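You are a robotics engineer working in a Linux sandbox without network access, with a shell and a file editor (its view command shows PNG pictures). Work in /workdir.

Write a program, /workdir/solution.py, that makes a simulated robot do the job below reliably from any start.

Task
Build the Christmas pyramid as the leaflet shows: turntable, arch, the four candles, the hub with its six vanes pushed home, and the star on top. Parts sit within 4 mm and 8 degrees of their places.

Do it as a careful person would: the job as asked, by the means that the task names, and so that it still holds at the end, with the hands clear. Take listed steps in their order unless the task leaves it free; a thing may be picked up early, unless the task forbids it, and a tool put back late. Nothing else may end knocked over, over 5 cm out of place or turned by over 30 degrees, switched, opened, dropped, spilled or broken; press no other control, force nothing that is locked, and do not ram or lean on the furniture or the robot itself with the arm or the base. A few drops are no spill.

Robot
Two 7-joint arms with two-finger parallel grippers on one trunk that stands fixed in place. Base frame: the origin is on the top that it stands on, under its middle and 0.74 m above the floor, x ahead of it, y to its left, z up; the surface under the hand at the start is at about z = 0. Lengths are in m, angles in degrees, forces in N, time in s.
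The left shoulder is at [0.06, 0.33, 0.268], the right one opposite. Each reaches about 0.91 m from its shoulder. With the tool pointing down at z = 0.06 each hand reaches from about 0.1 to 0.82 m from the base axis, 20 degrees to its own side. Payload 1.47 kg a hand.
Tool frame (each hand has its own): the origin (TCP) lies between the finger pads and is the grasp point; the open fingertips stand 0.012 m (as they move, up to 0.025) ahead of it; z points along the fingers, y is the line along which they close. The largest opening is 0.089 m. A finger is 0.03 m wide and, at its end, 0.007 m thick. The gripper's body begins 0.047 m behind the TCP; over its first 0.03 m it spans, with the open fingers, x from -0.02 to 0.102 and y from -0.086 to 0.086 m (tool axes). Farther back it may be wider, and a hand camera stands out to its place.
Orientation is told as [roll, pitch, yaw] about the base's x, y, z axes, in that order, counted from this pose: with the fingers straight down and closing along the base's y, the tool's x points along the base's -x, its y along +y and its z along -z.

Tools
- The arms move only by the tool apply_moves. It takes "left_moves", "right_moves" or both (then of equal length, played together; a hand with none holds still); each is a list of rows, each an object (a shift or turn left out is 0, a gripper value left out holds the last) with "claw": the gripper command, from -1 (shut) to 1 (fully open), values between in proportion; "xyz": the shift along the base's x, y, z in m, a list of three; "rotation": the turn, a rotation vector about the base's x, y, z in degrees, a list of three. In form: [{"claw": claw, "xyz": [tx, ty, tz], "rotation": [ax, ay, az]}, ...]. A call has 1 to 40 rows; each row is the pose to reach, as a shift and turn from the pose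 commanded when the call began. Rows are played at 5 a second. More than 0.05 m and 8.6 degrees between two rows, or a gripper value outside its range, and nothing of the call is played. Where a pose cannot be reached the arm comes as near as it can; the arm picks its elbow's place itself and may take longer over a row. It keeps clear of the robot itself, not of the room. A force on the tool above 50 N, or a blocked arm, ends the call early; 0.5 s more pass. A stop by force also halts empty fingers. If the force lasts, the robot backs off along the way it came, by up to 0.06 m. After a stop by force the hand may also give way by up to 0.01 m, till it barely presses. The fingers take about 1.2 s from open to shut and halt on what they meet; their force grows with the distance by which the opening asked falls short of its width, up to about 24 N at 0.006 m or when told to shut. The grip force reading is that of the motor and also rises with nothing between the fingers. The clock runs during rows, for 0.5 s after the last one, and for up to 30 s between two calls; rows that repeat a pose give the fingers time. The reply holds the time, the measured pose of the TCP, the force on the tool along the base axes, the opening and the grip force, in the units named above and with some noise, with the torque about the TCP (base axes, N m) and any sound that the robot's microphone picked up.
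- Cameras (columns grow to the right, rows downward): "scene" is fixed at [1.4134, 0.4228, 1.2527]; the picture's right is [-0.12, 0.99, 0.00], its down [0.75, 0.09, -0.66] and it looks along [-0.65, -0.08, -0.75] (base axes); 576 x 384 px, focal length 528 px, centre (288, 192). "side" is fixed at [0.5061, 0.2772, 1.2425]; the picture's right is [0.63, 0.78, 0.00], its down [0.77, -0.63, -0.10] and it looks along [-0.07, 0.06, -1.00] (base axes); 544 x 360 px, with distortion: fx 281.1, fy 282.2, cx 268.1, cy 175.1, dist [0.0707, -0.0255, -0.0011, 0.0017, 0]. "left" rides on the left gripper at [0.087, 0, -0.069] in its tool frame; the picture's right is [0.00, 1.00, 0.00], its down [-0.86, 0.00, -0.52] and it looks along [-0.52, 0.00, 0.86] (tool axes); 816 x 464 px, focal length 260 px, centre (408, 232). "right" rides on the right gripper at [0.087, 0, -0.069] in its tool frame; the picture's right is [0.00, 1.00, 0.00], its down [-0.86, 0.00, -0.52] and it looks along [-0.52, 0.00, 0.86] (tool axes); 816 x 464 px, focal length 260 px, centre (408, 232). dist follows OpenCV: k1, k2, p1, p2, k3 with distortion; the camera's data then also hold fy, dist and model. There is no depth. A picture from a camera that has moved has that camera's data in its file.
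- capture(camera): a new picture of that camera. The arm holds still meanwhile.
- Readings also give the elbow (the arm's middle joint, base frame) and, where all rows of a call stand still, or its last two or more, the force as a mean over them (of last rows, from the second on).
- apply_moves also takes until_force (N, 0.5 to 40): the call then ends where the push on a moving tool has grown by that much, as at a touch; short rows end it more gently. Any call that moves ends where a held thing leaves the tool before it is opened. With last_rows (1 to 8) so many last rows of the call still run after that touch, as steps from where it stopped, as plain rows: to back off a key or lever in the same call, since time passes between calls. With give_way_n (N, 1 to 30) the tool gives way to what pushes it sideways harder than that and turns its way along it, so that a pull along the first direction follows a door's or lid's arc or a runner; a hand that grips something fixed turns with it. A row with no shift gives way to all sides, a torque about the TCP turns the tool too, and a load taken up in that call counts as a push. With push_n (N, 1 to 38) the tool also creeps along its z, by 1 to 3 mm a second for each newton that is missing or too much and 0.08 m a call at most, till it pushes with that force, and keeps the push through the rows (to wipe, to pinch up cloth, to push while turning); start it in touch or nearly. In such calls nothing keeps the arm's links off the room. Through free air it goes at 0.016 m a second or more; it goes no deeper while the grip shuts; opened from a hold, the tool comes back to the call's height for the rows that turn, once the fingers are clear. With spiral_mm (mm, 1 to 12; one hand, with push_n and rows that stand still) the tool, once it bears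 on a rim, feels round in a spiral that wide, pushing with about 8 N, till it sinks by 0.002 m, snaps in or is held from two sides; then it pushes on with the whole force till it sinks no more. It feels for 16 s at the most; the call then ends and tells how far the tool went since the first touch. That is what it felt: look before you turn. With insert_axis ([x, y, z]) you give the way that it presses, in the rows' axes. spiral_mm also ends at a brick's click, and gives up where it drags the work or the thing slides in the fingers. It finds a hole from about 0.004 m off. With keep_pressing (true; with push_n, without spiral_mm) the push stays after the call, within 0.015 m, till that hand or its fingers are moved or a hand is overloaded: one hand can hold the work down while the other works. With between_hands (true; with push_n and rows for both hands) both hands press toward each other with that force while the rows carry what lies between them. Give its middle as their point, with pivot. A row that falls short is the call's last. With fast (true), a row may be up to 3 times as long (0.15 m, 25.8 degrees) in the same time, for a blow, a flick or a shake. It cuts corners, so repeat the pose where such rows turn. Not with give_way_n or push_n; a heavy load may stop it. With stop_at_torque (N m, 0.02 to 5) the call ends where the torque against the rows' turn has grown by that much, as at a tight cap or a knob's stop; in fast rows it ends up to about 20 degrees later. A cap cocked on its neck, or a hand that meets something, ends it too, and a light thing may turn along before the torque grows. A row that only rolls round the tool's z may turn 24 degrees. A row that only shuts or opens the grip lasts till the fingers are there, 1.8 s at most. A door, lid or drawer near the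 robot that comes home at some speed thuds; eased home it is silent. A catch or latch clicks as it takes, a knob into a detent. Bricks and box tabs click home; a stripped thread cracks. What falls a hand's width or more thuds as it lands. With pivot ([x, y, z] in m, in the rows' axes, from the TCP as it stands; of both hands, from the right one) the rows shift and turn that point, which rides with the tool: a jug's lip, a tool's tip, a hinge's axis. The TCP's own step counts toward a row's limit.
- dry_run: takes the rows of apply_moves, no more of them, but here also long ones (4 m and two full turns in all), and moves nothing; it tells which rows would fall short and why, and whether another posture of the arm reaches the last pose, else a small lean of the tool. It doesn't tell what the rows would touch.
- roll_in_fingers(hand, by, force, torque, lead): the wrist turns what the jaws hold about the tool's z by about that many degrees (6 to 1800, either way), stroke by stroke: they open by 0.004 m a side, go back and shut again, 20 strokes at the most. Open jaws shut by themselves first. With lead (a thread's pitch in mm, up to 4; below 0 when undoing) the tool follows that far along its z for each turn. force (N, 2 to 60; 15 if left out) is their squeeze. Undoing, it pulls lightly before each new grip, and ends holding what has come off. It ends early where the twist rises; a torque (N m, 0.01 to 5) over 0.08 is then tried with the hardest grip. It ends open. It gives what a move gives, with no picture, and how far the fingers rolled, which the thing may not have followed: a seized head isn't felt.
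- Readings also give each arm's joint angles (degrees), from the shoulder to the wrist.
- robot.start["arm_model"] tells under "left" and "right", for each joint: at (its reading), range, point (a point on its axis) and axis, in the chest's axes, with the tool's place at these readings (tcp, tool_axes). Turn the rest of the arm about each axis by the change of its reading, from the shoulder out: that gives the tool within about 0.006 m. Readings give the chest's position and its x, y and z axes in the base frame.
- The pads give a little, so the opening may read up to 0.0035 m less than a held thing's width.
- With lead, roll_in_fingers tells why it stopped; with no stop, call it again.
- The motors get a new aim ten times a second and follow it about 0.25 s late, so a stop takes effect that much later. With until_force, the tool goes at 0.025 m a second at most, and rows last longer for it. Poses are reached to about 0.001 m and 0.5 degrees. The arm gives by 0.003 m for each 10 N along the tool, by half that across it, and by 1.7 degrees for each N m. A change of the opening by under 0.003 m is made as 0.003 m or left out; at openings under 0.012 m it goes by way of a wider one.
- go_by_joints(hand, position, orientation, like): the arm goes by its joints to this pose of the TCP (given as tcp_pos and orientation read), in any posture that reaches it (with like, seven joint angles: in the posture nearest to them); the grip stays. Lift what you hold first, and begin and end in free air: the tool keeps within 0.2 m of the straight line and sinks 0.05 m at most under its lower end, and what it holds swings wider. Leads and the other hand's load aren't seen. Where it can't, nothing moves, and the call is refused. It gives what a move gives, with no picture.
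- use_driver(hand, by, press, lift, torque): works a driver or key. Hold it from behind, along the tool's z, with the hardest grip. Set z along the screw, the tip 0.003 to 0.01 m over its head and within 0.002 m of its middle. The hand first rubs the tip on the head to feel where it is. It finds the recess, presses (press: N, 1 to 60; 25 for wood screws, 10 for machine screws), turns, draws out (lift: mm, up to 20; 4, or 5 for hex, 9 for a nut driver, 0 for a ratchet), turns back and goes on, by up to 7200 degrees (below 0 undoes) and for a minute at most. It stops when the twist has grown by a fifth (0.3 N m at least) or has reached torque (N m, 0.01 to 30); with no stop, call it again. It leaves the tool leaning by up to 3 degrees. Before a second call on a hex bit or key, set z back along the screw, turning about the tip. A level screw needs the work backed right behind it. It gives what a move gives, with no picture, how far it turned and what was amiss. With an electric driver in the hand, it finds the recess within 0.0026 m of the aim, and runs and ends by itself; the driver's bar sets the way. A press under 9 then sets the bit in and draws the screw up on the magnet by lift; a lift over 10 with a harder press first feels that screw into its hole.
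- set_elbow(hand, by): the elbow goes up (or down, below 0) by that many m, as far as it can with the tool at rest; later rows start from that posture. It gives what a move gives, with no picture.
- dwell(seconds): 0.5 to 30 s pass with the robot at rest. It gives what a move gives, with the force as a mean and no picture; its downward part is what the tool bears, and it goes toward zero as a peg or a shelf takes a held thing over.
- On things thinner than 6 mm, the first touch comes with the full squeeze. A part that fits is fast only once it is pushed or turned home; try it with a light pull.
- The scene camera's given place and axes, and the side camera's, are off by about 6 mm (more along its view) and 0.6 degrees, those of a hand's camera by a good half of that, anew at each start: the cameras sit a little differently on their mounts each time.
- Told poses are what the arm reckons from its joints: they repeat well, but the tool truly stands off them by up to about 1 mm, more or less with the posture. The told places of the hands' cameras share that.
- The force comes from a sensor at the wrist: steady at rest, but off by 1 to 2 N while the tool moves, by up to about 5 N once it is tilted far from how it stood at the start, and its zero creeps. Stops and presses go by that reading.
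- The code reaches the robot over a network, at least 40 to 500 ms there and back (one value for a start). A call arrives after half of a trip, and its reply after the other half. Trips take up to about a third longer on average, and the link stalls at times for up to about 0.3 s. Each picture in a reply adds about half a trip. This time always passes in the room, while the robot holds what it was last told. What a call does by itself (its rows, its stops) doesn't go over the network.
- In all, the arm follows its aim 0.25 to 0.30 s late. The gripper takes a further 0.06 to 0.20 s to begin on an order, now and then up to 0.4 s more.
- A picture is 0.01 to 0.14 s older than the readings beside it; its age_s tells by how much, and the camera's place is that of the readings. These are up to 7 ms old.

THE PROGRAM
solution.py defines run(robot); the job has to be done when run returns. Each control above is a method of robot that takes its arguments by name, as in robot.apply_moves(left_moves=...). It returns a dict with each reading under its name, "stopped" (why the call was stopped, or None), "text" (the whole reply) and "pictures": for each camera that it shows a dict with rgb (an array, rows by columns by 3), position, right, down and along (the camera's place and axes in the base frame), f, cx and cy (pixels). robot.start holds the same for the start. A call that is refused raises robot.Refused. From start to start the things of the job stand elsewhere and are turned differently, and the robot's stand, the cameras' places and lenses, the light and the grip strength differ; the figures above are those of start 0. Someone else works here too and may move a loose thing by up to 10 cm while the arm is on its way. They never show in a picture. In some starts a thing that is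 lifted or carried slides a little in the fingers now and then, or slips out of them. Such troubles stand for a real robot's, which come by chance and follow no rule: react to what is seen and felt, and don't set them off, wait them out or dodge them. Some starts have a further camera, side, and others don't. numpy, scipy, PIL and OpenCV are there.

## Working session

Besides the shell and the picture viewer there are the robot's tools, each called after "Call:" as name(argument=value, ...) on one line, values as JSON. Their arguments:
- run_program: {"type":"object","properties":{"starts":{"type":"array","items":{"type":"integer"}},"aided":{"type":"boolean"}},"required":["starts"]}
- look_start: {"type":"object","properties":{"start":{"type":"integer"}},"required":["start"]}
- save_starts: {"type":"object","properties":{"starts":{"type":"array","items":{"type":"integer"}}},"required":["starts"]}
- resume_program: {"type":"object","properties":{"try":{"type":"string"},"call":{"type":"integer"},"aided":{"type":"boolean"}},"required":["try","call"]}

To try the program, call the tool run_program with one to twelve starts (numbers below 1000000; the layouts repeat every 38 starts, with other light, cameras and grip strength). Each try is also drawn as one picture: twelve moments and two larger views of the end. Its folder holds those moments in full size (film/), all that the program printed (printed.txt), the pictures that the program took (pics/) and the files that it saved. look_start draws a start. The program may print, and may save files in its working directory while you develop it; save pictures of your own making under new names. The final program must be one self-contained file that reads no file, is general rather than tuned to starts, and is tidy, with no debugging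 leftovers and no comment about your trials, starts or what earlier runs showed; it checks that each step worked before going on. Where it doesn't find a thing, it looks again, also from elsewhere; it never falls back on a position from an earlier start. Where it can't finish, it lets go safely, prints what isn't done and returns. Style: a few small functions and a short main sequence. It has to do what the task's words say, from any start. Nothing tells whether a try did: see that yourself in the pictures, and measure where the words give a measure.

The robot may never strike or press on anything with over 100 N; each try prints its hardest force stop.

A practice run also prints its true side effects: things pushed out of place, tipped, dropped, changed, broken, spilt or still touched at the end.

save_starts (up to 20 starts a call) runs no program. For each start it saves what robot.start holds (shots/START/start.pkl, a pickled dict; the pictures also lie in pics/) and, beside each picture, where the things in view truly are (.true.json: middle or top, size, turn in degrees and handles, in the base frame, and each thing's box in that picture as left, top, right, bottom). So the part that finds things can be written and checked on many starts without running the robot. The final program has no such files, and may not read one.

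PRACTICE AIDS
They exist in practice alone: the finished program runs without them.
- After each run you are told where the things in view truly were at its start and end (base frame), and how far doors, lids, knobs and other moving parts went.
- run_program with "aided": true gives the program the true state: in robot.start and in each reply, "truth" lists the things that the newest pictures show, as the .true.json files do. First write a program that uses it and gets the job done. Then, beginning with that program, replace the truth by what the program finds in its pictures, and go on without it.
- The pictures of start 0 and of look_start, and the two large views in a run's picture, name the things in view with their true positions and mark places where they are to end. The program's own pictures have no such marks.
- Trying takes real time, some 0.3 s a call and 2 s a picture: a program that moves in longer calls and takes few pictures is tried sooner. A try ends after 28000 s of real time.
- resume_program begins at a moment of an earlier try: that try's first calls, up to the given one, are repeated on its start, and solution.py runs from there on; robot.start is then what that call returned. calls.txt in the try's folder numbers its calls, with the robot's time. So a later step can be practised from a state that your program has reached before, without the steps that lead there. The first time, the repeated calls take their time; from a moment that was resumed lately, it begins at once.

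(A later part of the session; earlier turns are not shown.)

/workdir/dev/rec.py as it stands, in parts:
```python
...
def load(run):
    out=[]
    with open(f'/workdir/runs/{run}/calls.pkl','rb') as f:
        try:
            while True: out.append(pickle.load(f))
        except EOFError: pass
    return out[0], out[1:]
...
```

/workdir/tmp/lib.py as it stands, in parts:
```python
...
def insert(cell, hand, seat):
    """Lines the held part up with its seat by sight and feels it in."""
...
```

```bash
cd /workdir; awk '/===== star/{f=1} f' runs/039_start399/log.txt | cut -c1-210 | head -48
```

```text
===== star
choose star left 49 pitch 0 grip 0 pad [ 0. 10.] 10
   [445 2134s/4.7] go_by_j right t=858.6 [ 369.4 -385.1  390.1] [0.2, 0.1, -130.6] F [-0.8, 0.3, 0.0] w 76.6 [ -9 -30  -1 118   0  92 -59] 
   [446 2136s/2.5] apply_m left t=859.8 [433.3 356.7 254.5] [50.5, 41.1, 122.6] F [0.2, 0.2, -0.1] w 30.0  
   [447 2139s/2.9] go_by_j left t=861.6 [358.7 231.8 390.3] [0.1, -0.2, 90.9] F [0.1, -0.2, -0.2] w 30.0 [ 18 -30   0 118   0  92 -71] 
   [448 2142s/3.3] go_by_j left t=864.1 [ 288.7 -116.4  114.5] [-0.2, -0.1, 81.8] F [0.3, 0.2, 0.0] w 30.0 [ 61  14   2 119  -1  47 -35] 
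   [449 2144s/1.5] capture left
   see star 0.67 [ 290.  -113.9    0.1] y83.2 t0.1 e[ 0.   0.1 -0.4]
   [450 2148s/4.1] apply_m left t=867.4 [ 289.  -114.8   79.4] [0.4, 0.0, 82.8] F [0.3, -0.1, -0.2] w 30.0  
   [451 2150s/1.5] capture left
   see star 0.68 [ 289.9 -113.6    0.1] y82.6 t0.1 e[-0.1  0.4 -0.4]
   [452 2154s/4.4] apply_m left t=870.6 [ 289.  -114.1   53.1] [0.3, 0.0, 82.8] F [0.1, 0.2, -0.1] w 30.0  
   [453 2157s/2.8] apply_m left t=872.0 [ 289.  -114.1   53. ] [0.4, 0.0, 82.8] F [0.0, 0.1, 0.0] w 4.0  
   [454 2162s/5.4] apply_m left t=874.4 [ 290.1 -113.8   90.5] [0.4, 0.0, 82.8] F [0.1, 0.0, -0.5] w 4.0  
   [455 2165s/2.6] go_by_j left t=876.2 [426.3  60.9 261.5] [-0.8, 1.6, 119.1] F [12.4, 3.8, 9.4] w 0.0 [ 42  -5  -6 118  -1  66 -24] heard: thud | stopped (left hand): the held thing left the tool; the command
Trying again, as the star slipped out of the fingers.
   [456 2168s/3.0] go_by_j left t=879.0 [367.7  51.1 320. ] [0.0, 0.2, 8.6] F [0.3, 0.3, 0.0] w 0.0 [  44  -12   -1  115    0   78 -129] 
   [457 2170s/1.8] apply_m left t=881.0 [368.   51.3 319.9] [0.0, 0.2, 8.7] F [0.2, 0.2, 0.0] w 88.8  
   [458 2171s/1.4] capture left
   [459 2174s/2.8] go_by_j left t=883.7 [436.    1.2 319.6] [0.1, -0.1, 98.7] F [0.0, 0.4, 0.1] w 88.8 [ 39   4   2  97   0  79 -40] 
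   [460 2176s/1.5] capture left
   [461 2178s/2.4] go_by_j left t=886.2 [486.3  69.3 319.9] [0.2, -0.2, -171.2] F [0.3, 0.0, 0.2] w 88.8 [35  4 -4 97  0 79 40] 
   [462 2180s/1.5] capture left
   [463 2182s/2.3] go_by_j left t=888.9 [418.  120.2 320.5] [0.1, 0.1, -81.4] F [0.1, 0.2, 0.0] w 88.8 [ 30 -12   0 115   0  78 129] 
   [464 2183s/1.4] capture left
      maybe [195.51 134.68  22.98] 50 180 0.15
find star [  427.38    60.48 -9999.  ] 0.0 0 4
   see star 0.00 [  427.4    60.5 -9999. ] y0.0 t0.0 e[  -96.6   531.5 -9239.5]
   [465 2210s/14.6] go_by_j left t=902.9 [317.8 510.4 390.6] [-0.1, 0.1, -25.1] F [0.2, 0.0, 0.4] w 88.8 [-35 -30   0 118   0  92 120] 
   [466 2215s/5.2] go_by_j right t=907.4 [429.1   0.7 320.1] [0.0, 0.1, 91.8] F [-0.6, 0.3, 0.1] w 76.6 [ 30   3  12  98  -1  79 131] 
   [467 2217s/2.1] apply_m right t=908.6 [429.2   0.6 320.1] [0.0, 0.1, 91.8] F [-0.5, 0.3, 0.1] w 88.8  
   [468 2219s/1.6] capture right
   [469 2222s/3.0] go_by_j right t=911.2 [487.9  62.6 320.6] [0.0, 0.0, -178.2] F [-0.9, 0.3, 1.1] w 88.8 [43 22  0 74  0 85 41] 
   [470 2223s/1.6] capture right
   [471 2227s/3.2] go_by_j right t=913.8 [425.8 120.5 319.9] [0.0, 0.0, -88.1] F [-0.3, 0.5, 0.1] w 88.8 [ 49  22   3  74  -1  85 -40] 
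   [472 2228s/1.6] capture right
   [473 2231s/3.1] go_by_j right t=916.4 [367.4  58.1 319.8] [0.2, -0.1, 1.7] F [-0.4, 0.2, 0.5] w 88.8 [  44    3    8   98    0   78 -130] 
   [474 2233s/1.6] capture right
find star [  427.38    60.48 -9999.  ] 0.0 0 8
   see star 0.00 [  427.4    60.5 -9999. ] y0.0 t0.0 e[  -96.6   531.5 -9239.5]
   [475 2277s/25.3] go_by_j right t=938.3 [ 369.9 -384.4  391.2] [0.0, -0.1, -70.1] F [-0.6, 0.6, 0.2] w 88.8 [  -8  -30   -1  118   -1   92 -119] 
   [476 2280s/2.5] go_by_j left t=940.1 [450.2 399.8 319.8] [0.0, 0.1, -10.0] F [0.2, 0.1, 0.1] w 88.8 [-71 -27  49 118  20  82 142] 
   [477 2281s/1.6] capture left
   [478 2284s/2.9] go_by_j left t=942.4 [480.7 339.6 320.1] [-0.3, 0.0, -100.1] F [0.2, 0.4, 0.0] w 88.8 [ -2 -11   0 114   0  78  79] 
   [479 2286s/1.6] capture left
   [480 2289s/2.9] go_by_j left t=944.7 [330.  250.1 319.7] [-0.1, 0.3, -170.0] F [0.2, 0.2, -0.3] w 88.8 [-19 -44  24 135  16  86   8] 
   [481 2290s/1.6] capture left
   [482 2293s/3.0] go_by_j left t=947.3 [469.7 330.1 320.1] [0.1, -0.2, 100.0] F [0.1, 0.1, 0.0] w 88.8 [ -1 -13   1 116   0  78 -80] 
```

```bash
cd /workdir; python - <<'E'
import sys; sys.path.insert(0,'/workdir/dev')
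from rec import *
import numpy as np
start,calls=load('039_start399')
n=0
for c in calls:
    if isinstance(c[2],str): continue
    n+=1
    if n in (455,): print(c[1]); print('\n'.join(l for l in c[2]['text'].split('\n') if not l.startswith(('right','chest'))))
E
ls runs/039_start399/film; cat dev/rec.py
```

```text
{'hand': 'left', 'position': [np.float64(0.39842087472719195), np.float64(0.23523148802091612), np.float64(0.38430115538416865)], 'orientation': [np.float64(-0.0005724487307298687), np.float64(0.04007227771102488), np.float64(149.77494377156788)], 'like': [np.float64(15.78369613783235), np.float64(-23.442595798692818), np.float64(-0.12649955926462855), np.float64(114.14577197839753), np.float64(-0.046551681157657246), np.float64(89.24653259983386), np.float64(-14.549886047007332)]}
time_s: 876.2
left_tcp_pos: [0.4263, 0.0609, 0.2615]
left_orientation: [-0.8, 1.6, 119.1]
left_force: [12.4, 3.8, 9.4]
left_wrist_torque: [-0.56, 1.16, 0.01]
left_width: 0.0
left_gripper_force: 18.5
left_joint angles: [42.2, -5.3, -5.6, 117.6, -0.7, 65.9, -24.0]
left_elbow: [0.082, 0.3171, 0.5648]
heard: thud
stopped (left hand): the held thing left the tool; the commanded pose is now the measured one
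00_0s.png
01_67s.png
02_94s.png
03_137s.png
04_195s.png
05_276s.png
06_344s.png
07_478s.png
08_657s.png
09_859s.png
10_979s.png
11_1101s.png
import pickle, numpy as np
def load(run):
    out=[]
    with open(f'/workdir/runs/{run}/calls.pkl','rb') as f:
        try:
            while True: out.append(pickle.load(f))
        except EOFError: pass
    return out[0], out[1:]
def pics(run):
    start,calls=load(run)
    return [(h,start['pictures'][h]) for h in('left','right')]+[(kw['camera'],rep['pictures'][kw['camera']]) for n,kw,rep in calls if n=='capture']
def truths(run):
    start,calls=load(run); T={}
    for rep in [start]+[c[2] for c in calls if not isinstance(c[2],str)]:
        for t in rep.get('truth',[]): T.setdefault(t['name'],{})[str(t['centre'])]=t
    return {k:list(v.values()) for k,v in T.items()}
```

View /workdir/runs/039_start399/film.png

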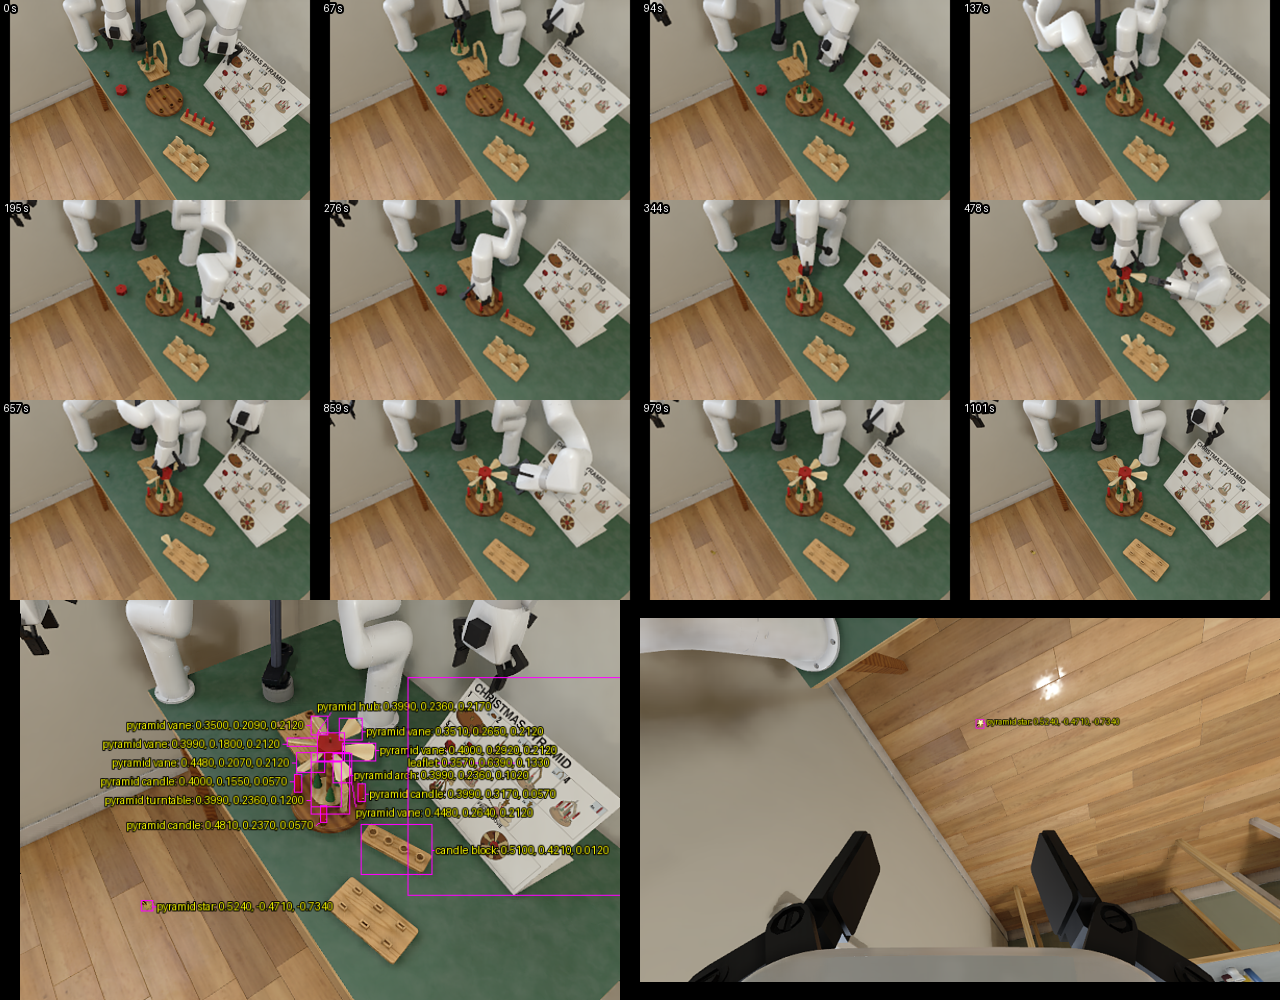

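```bash
cd /workdir; grep -n "" runs/039_start393/log.txt | awk -F: '{print}' | sed -n '/\[27[0-9] /,/\[29[0-9] /p' | cut -c1-215 | head -60
```

```text
393:   [270 1250s/2.7] go_by_j left t=550.4 [431.6 177.6 320.4] [0.1, 0.0, 118.8] F [0.1, 0.1, 0.7] w 88.8 [ 22 -15   0 117   0  78 -39] 
394:   [271 1252s/1.5] capture left
395:   [272 1254s/2.3] go_by_j left t=553.3 [454.1 258.9 319.8] [0.1, -0.1, -151.1] F [-0.1, -0.1, 0.6] w 88.8 [  7 -15   3 118   1  78  38] 
396:   [273 1256s/2.0] capture left
397:   [274 1259s/2.9] go_by_j left t=556.2 [373.6 283.  319.5] [0.0, 0.0, -61.0] F [-0.1, 0.1, 0.4] w 88.8 [ -4 -32  10 131   5  81 122] 
398:   [275 1261s/1.5] capture left
399:      maybe [399.52 236.98 217.12] 3 1549 0.41
400:find hub [  402.08   229.96 -9999.  ] 0.0 0 4
401:   see hub 0.01 [  402.1   230.  -9999. ] y0.0 t0.0 e[     3.1     -7.  -10197. ]
402:   [276 1293s/14.5] go_by_j left t=575.8 [318.  509.4 390.8] [-0.2, 0.0, -25.1] F [-0.1, -0.1, 0.2] w 88.8 [-35 -30   0 118   0  92 120] 
403:   [277 1295s/2.6] go_by_j right t=578.9 [417.3 171.  320.7] [-0.1, -0.1, 103.5] F [0.5, 0.1, 0.1] w 76.4 [ 54  31   0  60   0  89 131] 
404:   [278 1297s/1.6] apply_m right t=581.0 [415.8 171.6 320.2] [-0.1, -0.1, 103.4] F [0.2, 0.0, -0.3] w 88.8  
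405:   [279 1299s/1.5] capture right
406:   [280 1303s/4.8] go_by_j right t=587.4 [343.4 215.4 319.6] [0.0, 0.0, 13.5] F [0.2, -0.1, -0.1] w 88.8 [  60   31    4   60   -2   89 -130] 
407:   [281 1306s/2.2] capture right
408:   [282 1308s/2.0] go_by_j right t=590.1 [ 368.6 -385.4  389.8] [0.1, 0.1, -70.1] F [0.6, -0.1, -0.5] w 88.8 [  -8  -30   -2  118   -1   92 -119] 
409:   [283 1310s/2.0] go_by_j left t=592.8 [450.3 400.2 320. ] [0.1, -0.1, -10.0] F [-0.1, 0.1, -0.2] w 88.8 [-70 -27  48 118  20  81 142] 
410:   [284 1311s/1.4] capture left
411:   [285 1313s/2.0] go_by_j left t=595.4 [480.1 340.4 320.3] [0.0, 0.1, -100.2] F [0.0, -0.2, 0.5] w 88.8 [ -2 -12   0 114   0  78  78] 
412:   [286 1315s/1.7] capture left
413:      maybe [399.56 236.82 216.7 ] 3 3124 0.41
414:find hub [399.61 235.78 197.73] 139.2 173 8
415:   see hub 0.41 [399.6 235.8 197.7] y139.2 t3.2 e[ 0.6 -0.2 -0.3]
416:   [287 1359s/20.5] go_by_j left t=620.1 [317.1 510.8 391.3] [0.1, -0.1, -66.5] F [-0.2, 0.0, 0.2] w 88.8 [-35 -30   0 118   0  92  78] 
417:{-15: 9999, 0: 9999, 15: 317, 30: 267, 45: 208, 60: 185, 75: 175, 90: 251}
418:   [288 1365s/4.0] apply_m right t=623.7 [ 369.4 -384.5  390.2] [0.1, 0.0, -70.0] F [0.3, -0.7, 0.1] w 76.0  
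419:   [289 1372s/6.1] go_by_j right t=628.4 [399.5 235.9 270.1] [-0.1, 0.0, 169.3] F [0.4, 0.2, -0.5] w 76.0 [60 44 -1 47  1 89 69] 
420:   [290 1374s/2.2] capture right
```

```bash
cd /workdir; sed -n '/\[385 /,/\[402 /p' runs/039_start393/log.txt | cut -c1-215; echo ...; sed -n '/\[468 /,/\[560 /p' runs/039_start393/log.txt | grep -v "capture\|maybe" | cut -c1-190
```

```text
   [385 1920s/8.4] apply_m left t=807.8 [598.5 361.3  89.3] [0.0, -0.2, -126.8] F [-0.2, -0.4, 0.4] w 24.8  
   [386 1925s/5.2] apply_m left t=809.4 [598.5 361.4  89.4] [0.0, -0.2, -126.8] F [0.0, -0.6, 0.3] w 3.2  
   [387 1935s/9.4] apply_m left t=812.1 [597.6 362.2 129.3] [0.0, -0.2, -126.8] F [-0.1, -0.3, 0.1] w 3.2  
   [388 1945s/9.8] go_by_j left t=814.2 [420.8 416.3 248.1] [-25.8, -1.0, -53.5] F [0.4, 0.0, 0.4] w 3.2 [-27   0   8 112   8  92 106] 
   [389 1955s/10.0] go_by_j left t=816.4 [452.2 430.8 213. ] [-89.4, 35.1, -14.5] F [-0.1, -0.3, 0.2] w 3.2 [-22  46 -25  88  54 137 149] 
   [390 1963s/7.9] go_by_j left t=818.4 [433.9 364.  212.7] [-89.3, 35.0, -14.4] F [0.2, 0.0, -0.1] w 3.2 [-14  36 -25 104  54 129 148] 
   [391 1966s/2.8] capture left
   [392 1969s/3.3] capture right
   see hub 0.65 [400.3 235.6 197.6] y-44.7 t0.7 e[ 0.2 -1.6 -0.4] | vane 0.27 [412.6 288.9 211.9] y164.3 t89.4 e[ 1.6 25.2  3.4]
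   off [ 1.16 -1.17 41.92] [-0.74 -1.22  0.77] slip [-0.1  -0.04  9.91] [-0.75  0.68 -0.57]
   [393 1980s/9.8] apply_m left t=821.2 [433.1 361.1 212.5] [-89.4, 35.0, -13.9] F [0.7, 0.6, 0.6] w 3.2  stopped in row 3 (left hand): the force on the tool changed by as much as was asked; the commanded pose now l
   [394 1983s/3.1] capture left
   [395 1986s/3.4] capture right
   see hub 0.64 [400.  234.7 197.2] y-44.7 t0.4 e[-0.  -1.4 -0.8] | vane 0.25 [412.4 285.8 211.1] y164.2 t89.5 e[ 1.4 25.1  3.5]
   off [ 0.51 -0.92 39.74] [-0.98 -1.13  1.05] slip [-0.17 -0.17 10.08] [-1.05  1.13 -0.86]
   [396 1995s/7.8] apply_m left t=824.0 [433.1 359.6 212.5] [-89.2, 34.5, -13.3] F [0.4, 0.6, 0.3] w 3.2  stopped in row 3 (left hand): the force on the tool changed by as much as was asked; the commanded pose now l
   [397 1998s/2.7] capture left
   [398 2001s/3.4] capture right
   see hub 0.63 [399.9 233.  197.6] y-44.6 t0.3 e[-0.1 -2.  -0.4] | vane 0.30 [412.5 284.  211.9] y164.3 t89.4 e[ 1.5 25.3  4.4]
   off [ 0.67 -0.29 39.57] [-1.26 -1.03  2.29] slip [-0.34 -0.3  10.14] [-1.27  1.6  -2.53]
   [399 2010s/7.8] apply_m left t=826.7 [432.7 357.6 212.6] [-89.5, 33.6, -12.7] F [0.3, 0.6, -0.8] w 3.2  stopped in row 3 (left hand): the force on the tool changed by as much as was asked; the commanded pose now 
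   [400 2019s/9.1] apply_m left t=829.0 [431.9 355.7 212.3] [-89.9, 33.1, -12.6] F [0.8, 0.5, -0.5] w 3.2  stopped in row 8 (left hand): the force on the tool changed by as much as was asked; the commanded pose now 
   height [-0.04  0.79 39.81]
   [401 2024s/4.9] apply_m left t=830.4 [432.1 360.3 210.9] [-90.7, 32.3, -12.3] F [0.3, -0.2, 0.4] w 3.2  
   [402 2029s/5.0] apply_m right t=831.7 [401.2 237.7 241. ] [1.1, -2.1, -134.6] F [-0.3, -2.8, 0.1] w 55.9  
...
   [468 2329s/4.3] apply_m left t=912.0 [430.6 367.9 211.6] [-88.0, 31.8, -10.4] F [0.4, -0.1, 0.5] w 3.2  
   [469 2338s/8.3] apply_m left t=915.0 [429.1 360.8 212. ] [-87.8, 31.7, -9.8] F [0.8, 0.1, 0.4] w 3.2  stopped in row 11 (left hand): the force on the tool changed by as much as was asked;
   height [-0.64 -2.01 39.67]
   [470 2341s/3.3] apply_m left t=916.3 [430.3 365.2 210.7] [-89.5, 31.4, -11.4] F [0.2, 0.0, 0.6] w 3.2  
   [471 2343s/2.4] apply_m right t=917.5 [401.1 238.2 240.9] [1.1, -2.4, -134.5] F [0.1, 0.0, 0.1] w 55.9  
Trying again, as the vane does not go in.
   [472 2348s/4.4] go_by_j left t=919.4 [366.5 433.3 282.3] [-49.0, 17.1, -2.0] F [0.2, 0.0, 0.5] w 3.2 [-26   2 -15 113  27 109 144] 
   [473 2355s/6.6] go_by_j left t=922.0 [599.6 363.2 130.7] [-0.8, -2.8, -130.0] F [-0.1, -0.2, -0.1] w 3.2 [-38  26  39 105 -17  58  58] 
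   [474 2359s/4.8] apply_m left t=924.0 [599.5 362.4 126.3] [-0.8, -2.9, -129.9] F [-0.3, -0.3, 1.3] w 3.2  stopped in row 6 (left hand): the force on the tool changed by as much as was aske
   [475 2362s/2.8] apply_m left t=925.4 [599.5 362.4 126.3] [-0.8, -2.9, -129.9] F [0.0, -0.3, 0.6] w 24.8  
   [476 2368s/5.6] apply_m left t=928.1 [601.2 364.1 171.3] [-0.8, -2.9, -129.9] F [0.1, 0.1, 0.0] w 24.8  
   [477 2369s/1.7] apply_m right t=929.5 [401.1 238.2 240.8] [1.1, -2.4, -134.5] F [0.3, -0.1, -0.2] w 76.4  
   [478 2372s/2.2] apply_m right t=931.6 [400.9 237.9 270.1] [1.1, -2.3, -134.5] F [0.3, -0.1, -0.1] w 76.4  right hand out of reach, approached as far as the arm can: row 7 (row 7: the arm 
   [479 2376s/4.2] go_by_j left t=934.5 [318.  510.3 391.4] [-0.1, 0.2, -89.2] F [0.2, -0.4, 0.5] w 24.8 [-36 -30   1 118   0  92  56] 
{-15: 9999, 0: 9999, 15: 281, 30: 221, 45: 150, 60: 132, 75: 124, 90: 188}
   [480 2383s/4.1] go_by_j right t=938.0 [399.7 234.6 270.8] [0.2, 0.0, -134.4] F [0.3, 0.0, -0.1] w 76.4 [58 44  3 47 -2 89 14] 
   see hub 0.71 [400.1 236.6 197.1] y-44.3 t2.6 e[ 0.6 -0.1 -0.9] | turntable 0.66 [400.1 236.5  22.4] y-131.0 t0.3 e[ 0.4 -0.   0.4] | base 0.66 [399.8 236.7  -0. ] y-135.0 t0.1 e[-0.2 -0.2
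   [482 2387s/2.5] apply_m right t=940.8 [400.3 237.1 252.1] [0.2, 0.0, -134.4] F [0.0, 0.1, -0.1] w 76.4  
   [483 2391s/3.1] apply_m right t=943.3 [400.3 237.2 240.6] [0.2, 0.1, -134.4] F [0.6, -0.6, 0.0] w 76.4  
   [484 2396s/5.8] apply_m right t=945.4 [400.6 236.3 240.1] [0.2, 0.1, -134.3] F [0.5, -0.4, -0.1] w 55.9  
   [485 2401s/4.6] apply_m right t=946.5 [401.1 238.7 240.1] [0.4, -2.6, -130.1] F [0.2, -0.1, -0.3] w 55.9  
===== vane
choose vane left 143 pitch 20 grip 0 pad [ 0. 10.] 20
   [486 2426s/24.4] go_by_j left t=952.5 [600.3 363.5 184. ] [-0.2, 20.0, 53.2] F [0.1, -0.1, 0.5] w 24.8 [ -14   27    6   87   11   80 -139] 
   see vane 0.28 [597.8 361.   47.7] y53.4 t7.9 e[15.9 25.9 52.3] | vane rack 0.61 [617.7 346.7   0.4] y53.0 t0.1 e[-0.3  0.7 -0.6]
   [488 2437s/8.7] apply_m left t=955.4 [599.5 363.8 149.3] [-0.2, 20.0, 53.2] F [0.1, -0.2, 0.5] w 24.8  
   see vane 0.26 [597.8 361.4  47.5] y53.5 t7.5 e[16.2 25.6 52.1] | vane rack 0.61 [617.6 347.1   0.2] y53.0 t0.0 e[-0.4  1.1 -0.8]
   [490 2448s/8.6] apply_m left t=958.9 [599.4 363.9 125.3] [-0.2, 20.0, 53.2] F [0.1, -0.5, 0.5] w 24.8  
   [491 2454s/5.3] apply_m left t=960.4 [599.4 363.9 125.4] [-0.2, 20.0, 53.2] F [-0.1, -0.1, 0.5] w 0.0  
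   [492 2458s/4.6] apply_m left t=962.0 [599.4 363.9 125.3] [-0.2, 20.0, 53.3] F [0.0, -0.3, 0.4] w 24.8  
   [493 2468s/9.8] apply_m left t=964.7 [599.6 363.3 165.4] [-0.2, 19.9, 53.2] F [0.0, -0.4, 0.4] w 24.8  
Trying again, as the vane did not come between the fingers.
   [494 2471s/3.0] apply_m right t=966.1 [401.3 238.6 240.1] [0.4, -2.6, -130.1] F [0.3, 0.2, -0.1] w 76.4  
   [495 2475s/4.1] apply_m right t=968.4 [401.2 237.8 270.9] [0.4, -2.5, -130.1] F [0.3, -0.1, -0.4] w 76.4  right hand out of reach, approached as far as the arm can: row 8 (row 8: the arm 
   [496 2480s/4.8] go_by_j right t=971.2 [ 369.  -384.8  460.6] [-0.1, -0.1, 160.2] F [0.4, -0.2, -0.4] w 76.4 [-10 -25   0 102   0 103  10] 
   [497 2482s/1.8] go_by_j right t=972.5 [ 369.  -385.   390.9] [0.0, -0.2, 160.2] F [0.6, -0.4, -0.3] w 76.4 [-10 -30   0 118   0  92  10] 
   [498 2484s/1.6] go_by_j left t=974.0 [557.6 316.9 320.1] [0.0, 0.0, 48.6] F [-0.2, -0.3, 0.2] w 24.8 [   1    4    1   98    0   79 -130] 
   [499 2486s/2.2] apply_m left t=975.7 [557.9 316.7 320.1] [0.0, 0.1, 48.5] F [0.2, -0.4, 0.4] w 88.8  
   [501 2491s/3.8] go_by_j left t=978.8 [643.1 321.5 320.1] [0.1, -0.1, 138.5] F [0.1, -0.1, 0.5] w 88.8 [  1  22   0  73   0  85 -41] 
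   [503 2496s/3.0] go_by_j left t=981.7 [637.6 406.8 319.4] [0.1, -0.2, -131.5] F [0.0, -0.3, 0.3] w 88.8 [-6 22 -2 73  1 85 40] 
   [505 2502s/3.9] go_by_j left t=984.8 [552.4 401.6 320.5] [0.0, -0.2, -41.7] F [0.4, -0.5, 0.3] w 88.8 [ -3   3  -5  98   0  79 130] 
find vane [  597.77   361.41 -9999.  ] 0.0 0 4
   see vane 0.00 [  597.8   361.4 -9999. ] y0.0 t0.0 e[   21.8    26.4 -9994. ]
   [507 2527s/13.0] go_by_j left t=996.8 [318.9 509.9 391. ] [0.0, 0.1, -25.0] F [0.0, -0.4, 0.7] w 88.8 [-35 -30   0 118   0  92 120] 
   [508 2530s/3.1] go_by_j left t=999.5 [449.7 399.9 320.1] [0.0, 0.0, -10.1] F [0.3, -0.4, 0.7] w 88.8 [-70 -27  48 118  20  82 142] 
   [510 2535s/3.6] go_by_j left t=1002.1 [480.  340.2 320.6] [0.1, 0.2, -100.1] F [0.4, -0.2, 0.4] w 88.8 [ -1 -12   0 114   0  78  79] 
   [512 2539s/2.5] go_by_j left t=1004.9 [329.2 250.3 319.6] [-0.1, 0.2, -169.8] F [0.3, -0.3, 0.5] w 88.8 [-19 -44  24 135  16  87   8] 
   [514 2545s/4.0] go_by_j left t=1007.9 [470.1 330.4 319.7] [-0.1, 0.1, 100.1] F [0.2, -0.5, 0.4] w 88.8 [ -2 -14   1 116   0  77 -80] 
find vane [601.87 366.47  26.09] -125.2 4 8
   see vane 0.38 [601.9 366.5  26.1] y-125.2 t74.3 e[ 0.  -0.9 -0.3]
   [516 2590s/23.0] go_by_j left t=1029.5 [318.4 509.9 391. ] [0.1, 0.0, 134.7] F [0.2, -0.3, 0.7] w 88.8 [-33 -30  -1 118  -1  92 -80] 
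{-15: 9999, 0: 9999, 15: 283, 30: 236, 45: 157, 60: 151, 75: 143, 90: 205}
   [517 2600s/7.3] go_by_j right t=1035.2 [399.9 235.9 271. ] [0.1, 0.2, -130.7] F [0.1, 0.0, -0.1] w 76.4 [58 44  2 47 -1 89 10] 
   see hub 0.71 [400.  236.5 196.9] y-40.5 t2.6 e[ 0.5 -0.1 -1.1] | turntable 0.69 [400.2 236.6  22.4] y-130.6 t0.2 e[ 0.5 -0.1  0.4] | base 0.66 [399.9 236.6  -0.1] y-134.9 t0.1 e[-0.2 -0.3
   [519 2607s/4.3] apply_m right t=1038.8 [399.  237.6 250.7] [0.1, 0.1, -130.7] F [0.2, -0.6, -0.2] w 76.4  
   [520 2610s/2.5] apply_m right t=1041.4 [400.1 235.9 240.1] [0.1, 0.1, -130.7] F [0.3, -0.7, -0.2] w 76.4  
   [521 2613s/3.6] apply_m right t=1043.4 [400.  236.  240.3] [0.1, 0.2, -130.7] F [0.3, -0.6, -0.2] w 55.9  
   [522 2617s/3.5] apply_m right t=1044.6 [400.8 237.6 240.2] [-0.1, -2.6, -129.8] F [0.2, -0.2, -0.1] w 55.9  
===== vane
choose vane left 133 pitch 0 grip 0 pad [ 0. 10.] 4
   [523 2624s/7.4] apply_m left t=1047.4 [317.4 510.8 390.8] [0.1, 0.1, 134.7] F [-0.2, -0.2, 0.2] w 24.8  
   [524 2631s/6.5] go_by_j left t=1049.5 [633.4 407.5 149.1] [0.1, 0.1, 53.0] F [0.3, 0.0, 0.6] w 24.8 [ -16   25    9   97   -4   58 -132] 
   see vane 0.68 [633.6 410.1  12.5] y53.0 t4.3 e[ 0.1 -0.   0.3] | vane rack 0.63 [617.6 347.1   0.3] y53.0 t0.1 e[-0.4  1.1 -0.7]
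   [526 2643s/9.0] apply_m left t=1052.5 [633.5 411.  115.1] [0.0, -0.1, 53.1] F [0.0, -0.2, 0.5] w 24.8  
   see vane 0.65 [633.4 410.2  12. ] y53.0 t4.2 e[-0.3 -0.  -0.1] | vane rack 0.63 [617.3 347.2  -0.2] y53.0 t0.2 e[-0.7  1.2 -1.2]
   [528 2656s/10.8] apply_m left t=1056.3 [633.2 409.5  89.5] [0.0, -0.1, 53.1] F [0.1, -0.4, 0.5] w 24.8  
   [529 2661s/5.3] apply_m left t=1057.8 [633.2 409.5  89.6] [0.0, -0.1, 53.1] F [-0.1, -0.3, 0.7] w 3.2  
   [530 2670s/8.9] apply_m left t=1060.6 [633.2 409.5 129.7] [0.0, -0.1, 53.1] F [0.2, -0.4, 0.4] w 3.2  
   [531 2701s/30.2] go_by_j left t=1067.7 [357.9 435.6 279.5] [-51.0, 19.4, 0.0] F [0.3, -0.6, 0.1] w 3.2 [-22   2 -20 114  28 111 145] 
   [532 2706s/4.7] go_by_j left t=1069.3 [421.2 365.4 211.1] [-90.4, 35.1, -10.3] F [0.4, -0.4, 0.4] w 3.2 [-12  34 -30 110  56 129 146] 
   see hub 0.66 [400.1 236.1 197.7] y-39.5 t0.3 e[ 0.1 -1.  -0.3] | vane 0.83 [405.5 268.1 211.8] y-10.1 t90.9 e[ 0.6 -0.5  1.1]
   off [ 0.1   0.06 19.52] [-0.96  0.68 -0.69] slip [-1.05 -0.3  30.39] [0.92 0.29 0.89]
   [535 2718s/6.6] apply_m left t=1071.8 [421.2 365.5 212.6] [-89.0, 35.8, -9.4] F [0.5, -0.2, 0.2] w 3.2  
   [536 2741s/23.0] apply_m left t=1078.4 [417.5 343.6 213.3] [-88.7, 35.6, -9.0] F [0.7, 0.6, 0.5] w 3.2  stopped in row 29 (left hand): the force on the tool changed by as much as was aske
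   height [ 0.66 -0.15  0.76]
   [537 2746s/5.0] apply_m left t=1079.7 [417.5 343.5 213.1] [-89.0, 36.1, -9.2] F [0.4, -0.1, 0.2] w 24.8  
   [538 2755s/9.1] apply_m left t=1082.7 [424.3 388.  213.1] [-89.0, 36.1, -9.2] F [0.7, -0.5, 0.4] w 24.8  
   see vane 0.81 [402.7 244.8 211.9] y-9.3 t90.3 e[ 0.5 -1.8  0.6] | hub 0.68 [400.1 231.4 198.2] y-39.4 t1.1 e[ 0.2 -2.3  0.2]
   seated [ 0.33 -0.17  0.42] [ 0.42 -0.64 -0.8 ]
   [541 2767s/7.5] go_by_j left t=1086.0 [317.5 510.2 390.6] [-0.1, -0.1, -25.3] F [0.2, -0.4, 0.2] w 24.8 [-35 -30   0 118   0  92 120] 
   [542 2769s/2.3] apply_m right t=1087.3 [400.9 235.1 240.4] [0.1, -3.1, -129.9] F [0.4, -0.4, -0.3] w 76.4  
   [543 2772s/2.9] apply_m right t=1089.7 [401.  235.1 270.8] [0.1, -3.1, -129.9] F [0.4, -0.1, -0.3] w 76.4  right hand out of reach, approached as far as the arm can: row 8 (row 8: the arm
{-15: 9999, 0: 9999, 15: 9999, 30: 405, 45: 380, 60: 374, 75: 350, 90: 350}
   [544 2778s/3.6] go_by_j right t=1093.8 [400.3 231.6 271.3] [0.0, -0.3, -129.3] F [0.3, -0.4, -0.1] w 76.4 [58 43  1 48 -1 89  8] 
   see hub 0.71 [400.  236.4 196.7] y-39.9 t1.6 e[-0.5  0.1 -1.3] | turntable 0.64 [400.4 236.5  22.1] y-130.4 t0.5 e[0.3 0.3 0.1] | base 0.64 [399.8 236.8  -0.2] y-135.0 t0.1 e[-0.2 -0.2  0
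   [546 2784s/3.7] apply_m right t=1096.7 [399.5 236.9 252.5] [0.0, -0.2, -129.3] F [0.6, -0.3, -0.4] w 76.4  
   [547 2788s/3.5] apply_m right t=1099.4 [399.6 235.5 239. ] [0.0, -0.2, -129.3] F [0.5, -0.3, -0.1] w 76.4  
   [548 2792s/3.7] apply_m right t=1101.5 [399.6 235.6 239.2] [0.0, -0.2, -129.3] F [0.4, -0.3, 0.0] w 55.9  
   [549 2801s/9.5] apply_m right t=1104.4 [400.6 237.2 239. ] [-0.3, -1.3, -69.5] F [0.1, -0.4, 0.0] w 55.9  
===== vane
nothing suits
   [550 2851s/38.0] apply_m right t=1117.7 [400.6 237.2 239. ] [-0.3, -1.4, -69.6] F [0.3, -0.2, -0.3] w 75.6  
   [551 2855s/3.9] apply_m right t=1121.0 [400.1 238.6 283.7] [-0.3, -1.4, -69.6] F [0.2, -0.2, 0.0] w 75.6  
choose vane left 152 pitch 70 grip 0 pad [ 0. 10.] 48
   [552 2863s/5.4] go_by_j right t=1126.0 [ 369.2 -385.1  390.6] [-0.2, 0.0, -141.1] F [0.3, -0.2, 0.1] w 75.6 [ -9 -30  -1 118   0  92 -48] 
   [553 2865s/2.6] go_by_j left t=1128.3 [559.9 314.6 114.3] [0.8, 4.5, -128.1] F [0.0, -0.1, 0.1] w 24.8 [  2  12   1 123  -5  42  58] 
   see vane 0.82 [601.6 367.5  26.2] y-125.0 t74.3 e[-0.   0.1 -0.2]
   [555 2871s/3.6] apply_m left t=1131.2 [561.  315.4  79.3] [0.9, 4.5, -128.0] F [0.2, -0.2, 0.3] w 24.8  
   see vane 0.77 [601.6 367.5  26.1] y-124.1 t74.3 e[ 0.  -0.1 -0.2]
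   [557 2877s/4.2] apply_m left t=1134.6 [561.2 315.3  54.3] [0.9, 4.5, -128.0] F [0.2, -0.4, 0.3] w 24.8  
   [558 2880s/3.3] apply_m left t=1136.6 [561.1 315.3  54.3] [0.9, 4.5, -128.5] F [-0.1, -0.3, 0.3] w 3.2  
   [559 2886s/5.5] apply_m left t=1139.3 [559.3 316.   94.9] [0.9, 4.5, -128.5] F [0.1, -0.4, 0.0] w 3.2  
   [560 2891s/5.1] go_by_j left t=1141.8 [581.  621.1  81.8] [0.8, 4.7, -89.6] F [0.2, -0.2, 0.2] w 3.2 [-25  32  -3  99  -3  46  64] 
```

```bash
cd /workdir; sed -n '/\[238 /,/\[270 /p' runs/039_start393/log.txt | cut -c1-215; sed -n '/\[290 /,/\[296 /p' runs/039_start393/log.txt | cut -c1-215; cat dev/fits.py
```

```text
   [238 1107s/1.9] capture left
   see vane 0.60 [638.  331.5  11.2] y52.8 t3.4 e[-0.5 -0.6 -0.9] | vane rack 0.56 [618.1 346.5  -0.8] y52.9 t0.1 e[ 0.1  0.6 -1.8]
   [239 1114s/7.2] apply_m left t=490.9 [638.5 331.   89.5] [0.0, -0.1, -126.9] F [0.1, 0.1, 0.9] w 24.8  
   [240 1117s/3.1] apply_m left t=492.4 [638.5 331.   89.5] [0.0, -0.1, -126.9] F [0.2, 0.0, 0.9] w 3.2  
   [241 1124s/7.1] apply_m left t=495.1 [638.6 332.  129.7] [-0.2, -1.0, -127.3] F [0.0, -0.1, 0.3] w 3.2  
   [242 1130s/4.6] go_by_j left t=497.0 [638.6 331.6 279.3] [-0.2, -1.0, -127.2] F [0.2, -0.4, 0.3] w 3.2 [-23  24  30  81 -11  80  59] 
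   [243 1137s/7.6] go_by_j left t=499.7 [357.9 435.8 280.8] [-50.0, 19.5, 1.1] F [0.1, -0.1, 0.3] w 3.2 [-31   1 -11 114  28 110 146] 
   [244 1142s/4.9] go_by_j left t=501.3 [421.3 365.6 213.4] [-89.0, 35.3, -8.7] F [0.2, 0.1, 0.5] w 3.2 [-11  33 -31 111  56 127 146] 
   [245 1144s/2.1] capture left
   [246 1147s/2.4] capture right
   see hub 0.68 [400.5 234.3 197.7] y139.9 t0.9 e[ 0.4 -2.  -0.3] | vane 0.79 [409.2 287.3 212.4] y171.2 t89.5 e[ 0.  -1.3 -0.3]
   off [ 0.45 -0.58 40.89] [ 0.87  0.53 -0.76] slip [ 0.24 -0.   10.45] [ 0.37 -1.01  1.31]
   [247 1154s/6.4] apply_m left t=504.4 [419.4 344.9 214.4] [-88.3, 36.2, -9.3] F [-0.1, -0.1, 0.7] w 3.2  
   [248 1156s/1.9] capture left
   [249 1158s/2.2] capture right
   see hub 0.69 [400.2 234.1 197.6] y139.9 t1.0 e[-0.  -2.2 -0.4] | vane 0.78 [411.5 265.8 208.4] y173.6 t87.3 e[ 0.7 -2.7  0.4]
   off [-6.85  0.18 20.41] [-0.42  2.45  0.26] slip [-3.57 -0.15 11.19] [ 0.21 -3.54  1.38]
   [250 1162s/4.1] apply_m left t=506.9 [416.9 345.7 215. ] [-90.5, 35.7, -12.3] F [0.3, 0.0, 0.5] w 3.2  
   [251 1165s/2.3] capture left
   [252 1167s/2.5] capture right
   see hub 0.68 [400.2 234.3 197.9] y139.9 t1.0 e[ 0.1 -2.  -0.1] | vane 0.79 [406.4 266.5 212.2] y170.4 t89.3 e[-0.1 -2.2  0.7]
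   off [-0.58  0.13 20.05] [ 0.29 -0.18 -0.15] slip [-3.6  -0.21 11.18] [ 0.41 -3.37  1.18]
   [253 1172s/3.8] apply_m left t=509.4 [415.7 345.1 214.9] [-90.5, 35.7, -12.3] F [0.1, -0.2, 0.3] w 3.2  
   [254 1186s/14.0] apply_m left t=515.1 [413.  325.9 215.2] [-90.3, 35.7, -12.2] F [1.0, 0.4, -0.1] w 3.2  stopped in row 25 (left hand): the force on the tool changed by as much as was asked; the commanded pose no
   height [-0.68  0.12  2.54]
   [255 1199s/13.7] apply_m left t=519.5 [411.8 318.6 215.7] [-89.5, 35.6, -10.8] F [0.6, 1.0, 0.6] w 3.2  stopped in row 18 (left hand): the force on the tool changed by as much as was asked; the commanded pose now
   height [-1.01 -0.13  0.05]
   [256 1202s/2.8] apply_m left t=520.8 [411.8 318.7 215.7] [-89.5, 35.6, -10.8] F [0.3, 0.3, 0.6] w 24.8  
   [257 1208s/5.6] apply_m left t=523.8 [420.2 362.7 216.1] [-89.5, 35.6, -10.8] F [0.1, 0.1, 0.7] w 24.8  
   [258 1211s/2.8] capture left
   [259 1213s/2.3] capture right
   see vane 0.82 [402.6 239.1 212. ] y171.1 t89.4 e[ 0.5 -2.5  0.4] | hub 0.67 [399.8 225.9 198.1] y139.9 t0.8 e[ 0.  -3.   0.1]
   seated [-0.23  0.21  0.36] [-0.44  1.38 -0.67]
   [260 1220s/6.5] go_by_j left t=527.0 [317.2 510.3 540.7] [0.0, 0.0, -25.1] F [0.5, -0.5, 0.4] w 24.8 [-35 -16   0  80   0 117 120] 
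   [261 1224s/4.0] go_by_j left t=528.7 [317.9 510.7 390.6] [-0.1, -0.1, -25.0] F [0.1, -0.2, 0.3] w 24.8 [-35 -30   0 118   0  92 120] 
   [262 1226s/2.6] apply_m right t=530.2 [400.1 228.6 240.9] [-1.7, -0.8, -130.5] F [0.1, 0.1, -0.3] w 76.4  
   [263 1228s/1.7] apply_m right t=532.2 [400.1 228.5 262.8] [-1.7, -0.8, -130.5] F [0.3, -0.1, -0.4] w 76.4  
   [264 1231s/2.8] apply_m right t=535.1 [401.  226.2 263.3] [0.0, -0.1, 169.9] F [0.4, -0.2, -0.1] w 76.4  
   [265 1233s/1.7] capture right
   see hub 0.15 [402.1 230.  198.7] y137.0 t1.3 e[ 3.3 -6.7  0.7] | turntable 0.73 [399.1 236.7  22.4] y-135.0 t0.4 e[ 0.7 -0.7  0.4] | base 0.64 [399.1 236.9   0.1] y-135.0 t0.2 e[-0.9 -0.1  0.6]
Trying again, as the hub is not where it was.
   [266 1237s/3.7] go_by_j right t=539.1 [ 370.9 -384.7  390.9] [0.1, -0.1, 103.1] F [0.2, 0.0, -0.1] w 76.4 [-10 -30   0 118   0  92  67] 
   [267 1244s/6.6] go_by_j left t=545.2 [349.2 201.3 320.1] [0.1, 0.2, 28.7] F [-0.2, 0.1, 0.4] w 24.8 [  -6  -35   22  130   13   83 -141] 
   [268 1246s/2.0] apply_m left t=547.1 [349.3 201.3 320.1] [0.1, 0.2, 28.8] F [-0.2, 0.1, 0.3] w 88.8  
   [269 1248s/1.9] capture left
   [270 1250s/2.7] go_by_j left t=550.4 [431.6 177.6 320.4] [0.1, 0.0, 118.8] F [0.1, 0.1, 0.7] w 88.8 [ 22 -15   0 117   0  78 -39] 
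   [290 1374s/2.2] capture right
   see hub 0.64 [399.6 235.7 197.9] y139.3 t3.8 e[ 0.7  0.  -0.1] | turntable 0.71 [399.1 236.8  22.6] y-134.8 t0.5 e[ 0.8 -0.6  0.6] | base 0.63 [399.1 237.1   0.1] y-135.0 t0.1 e[-0.9  0.1  0.6]
   [291 1378s/3.1] apply_m right t=631.0 [399.8 235.7 252.8] [-0.1, -0.1, 169.3] F [0.0, 0.1, -0.7] w 76.0  
   [292 1381s/3.1] apply_m right t=633.5 [399.6 235.7 241.3] [-0.1, 0.0, 169.3] F [0.5, 0.1, 0.0] w 76.0  
   [293 1385s/4.7] apply_m right t=635.6 [399.6 235.7 241.4] [-0.2, 0.0, 169.3] F [0.8, 0.1, 0.4] w 55.9  
   [294 1395s/9.9] apply_m right t=638.5 [402.4 234.  241.6] [-3.9, -0.4, -135.2] F [0.4, -0.1, 0.2] w 55.9  
===== vane
choose vane left 118 pitch 0 grip 0 pad [ 0. 10.] 4
   [295 1400s/4.8] apply_m left t=640.4 [317.1 510.8 391.2] [0.0, 0.0, -66.6] F [0.0, -0.2, 0.2] w 24.8  
   [296 1407s/7.1] go_by_j left t=642.6 [674.3 376.3 149.7] [-0.2, 0.1, -127.2] F [-0.5, -0.8, 0.3] w 24.8 [-13  33  12  85  -7  63  53] 
# fits.py run scale x0,y0,x1,y1 cols n...: crops (in camera pixels) of the saved overlays
import sys,cv2,numpy as np
run,sc,b,cols=sys.argv[1],float(sys.argv[2]),[2*int(x) for x in sys.argv[3].split(',')],int(sys.argv[4]); ims=[]
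for n in sys.argv[5:]:
    full=cv2.imread(f'/workdir/runs/{run}/fit_{int(n):03d}.jpg')
    for k in range(0,len(full),928):
        im=cv2.resize(full[k:k+928][b[1]:b[3],b[0]:b[2]],None,fx=sc/2,fy=sc/2,interpolation=cv2.INTER_AREA if sc<2 else cv2.INTER_CUBIC); cv2.putText(im,n,(4,14),0,.5,(0,255,255),1); ims.append(im)
while len(ims)%cols: ims.append(ims[0]*0)
cv2.imwrite('/workdir/tmp/a.png',np.vstack([np.hstack(ims[i:i+cols]) for i in range(0,len(ims),cols)]))
```

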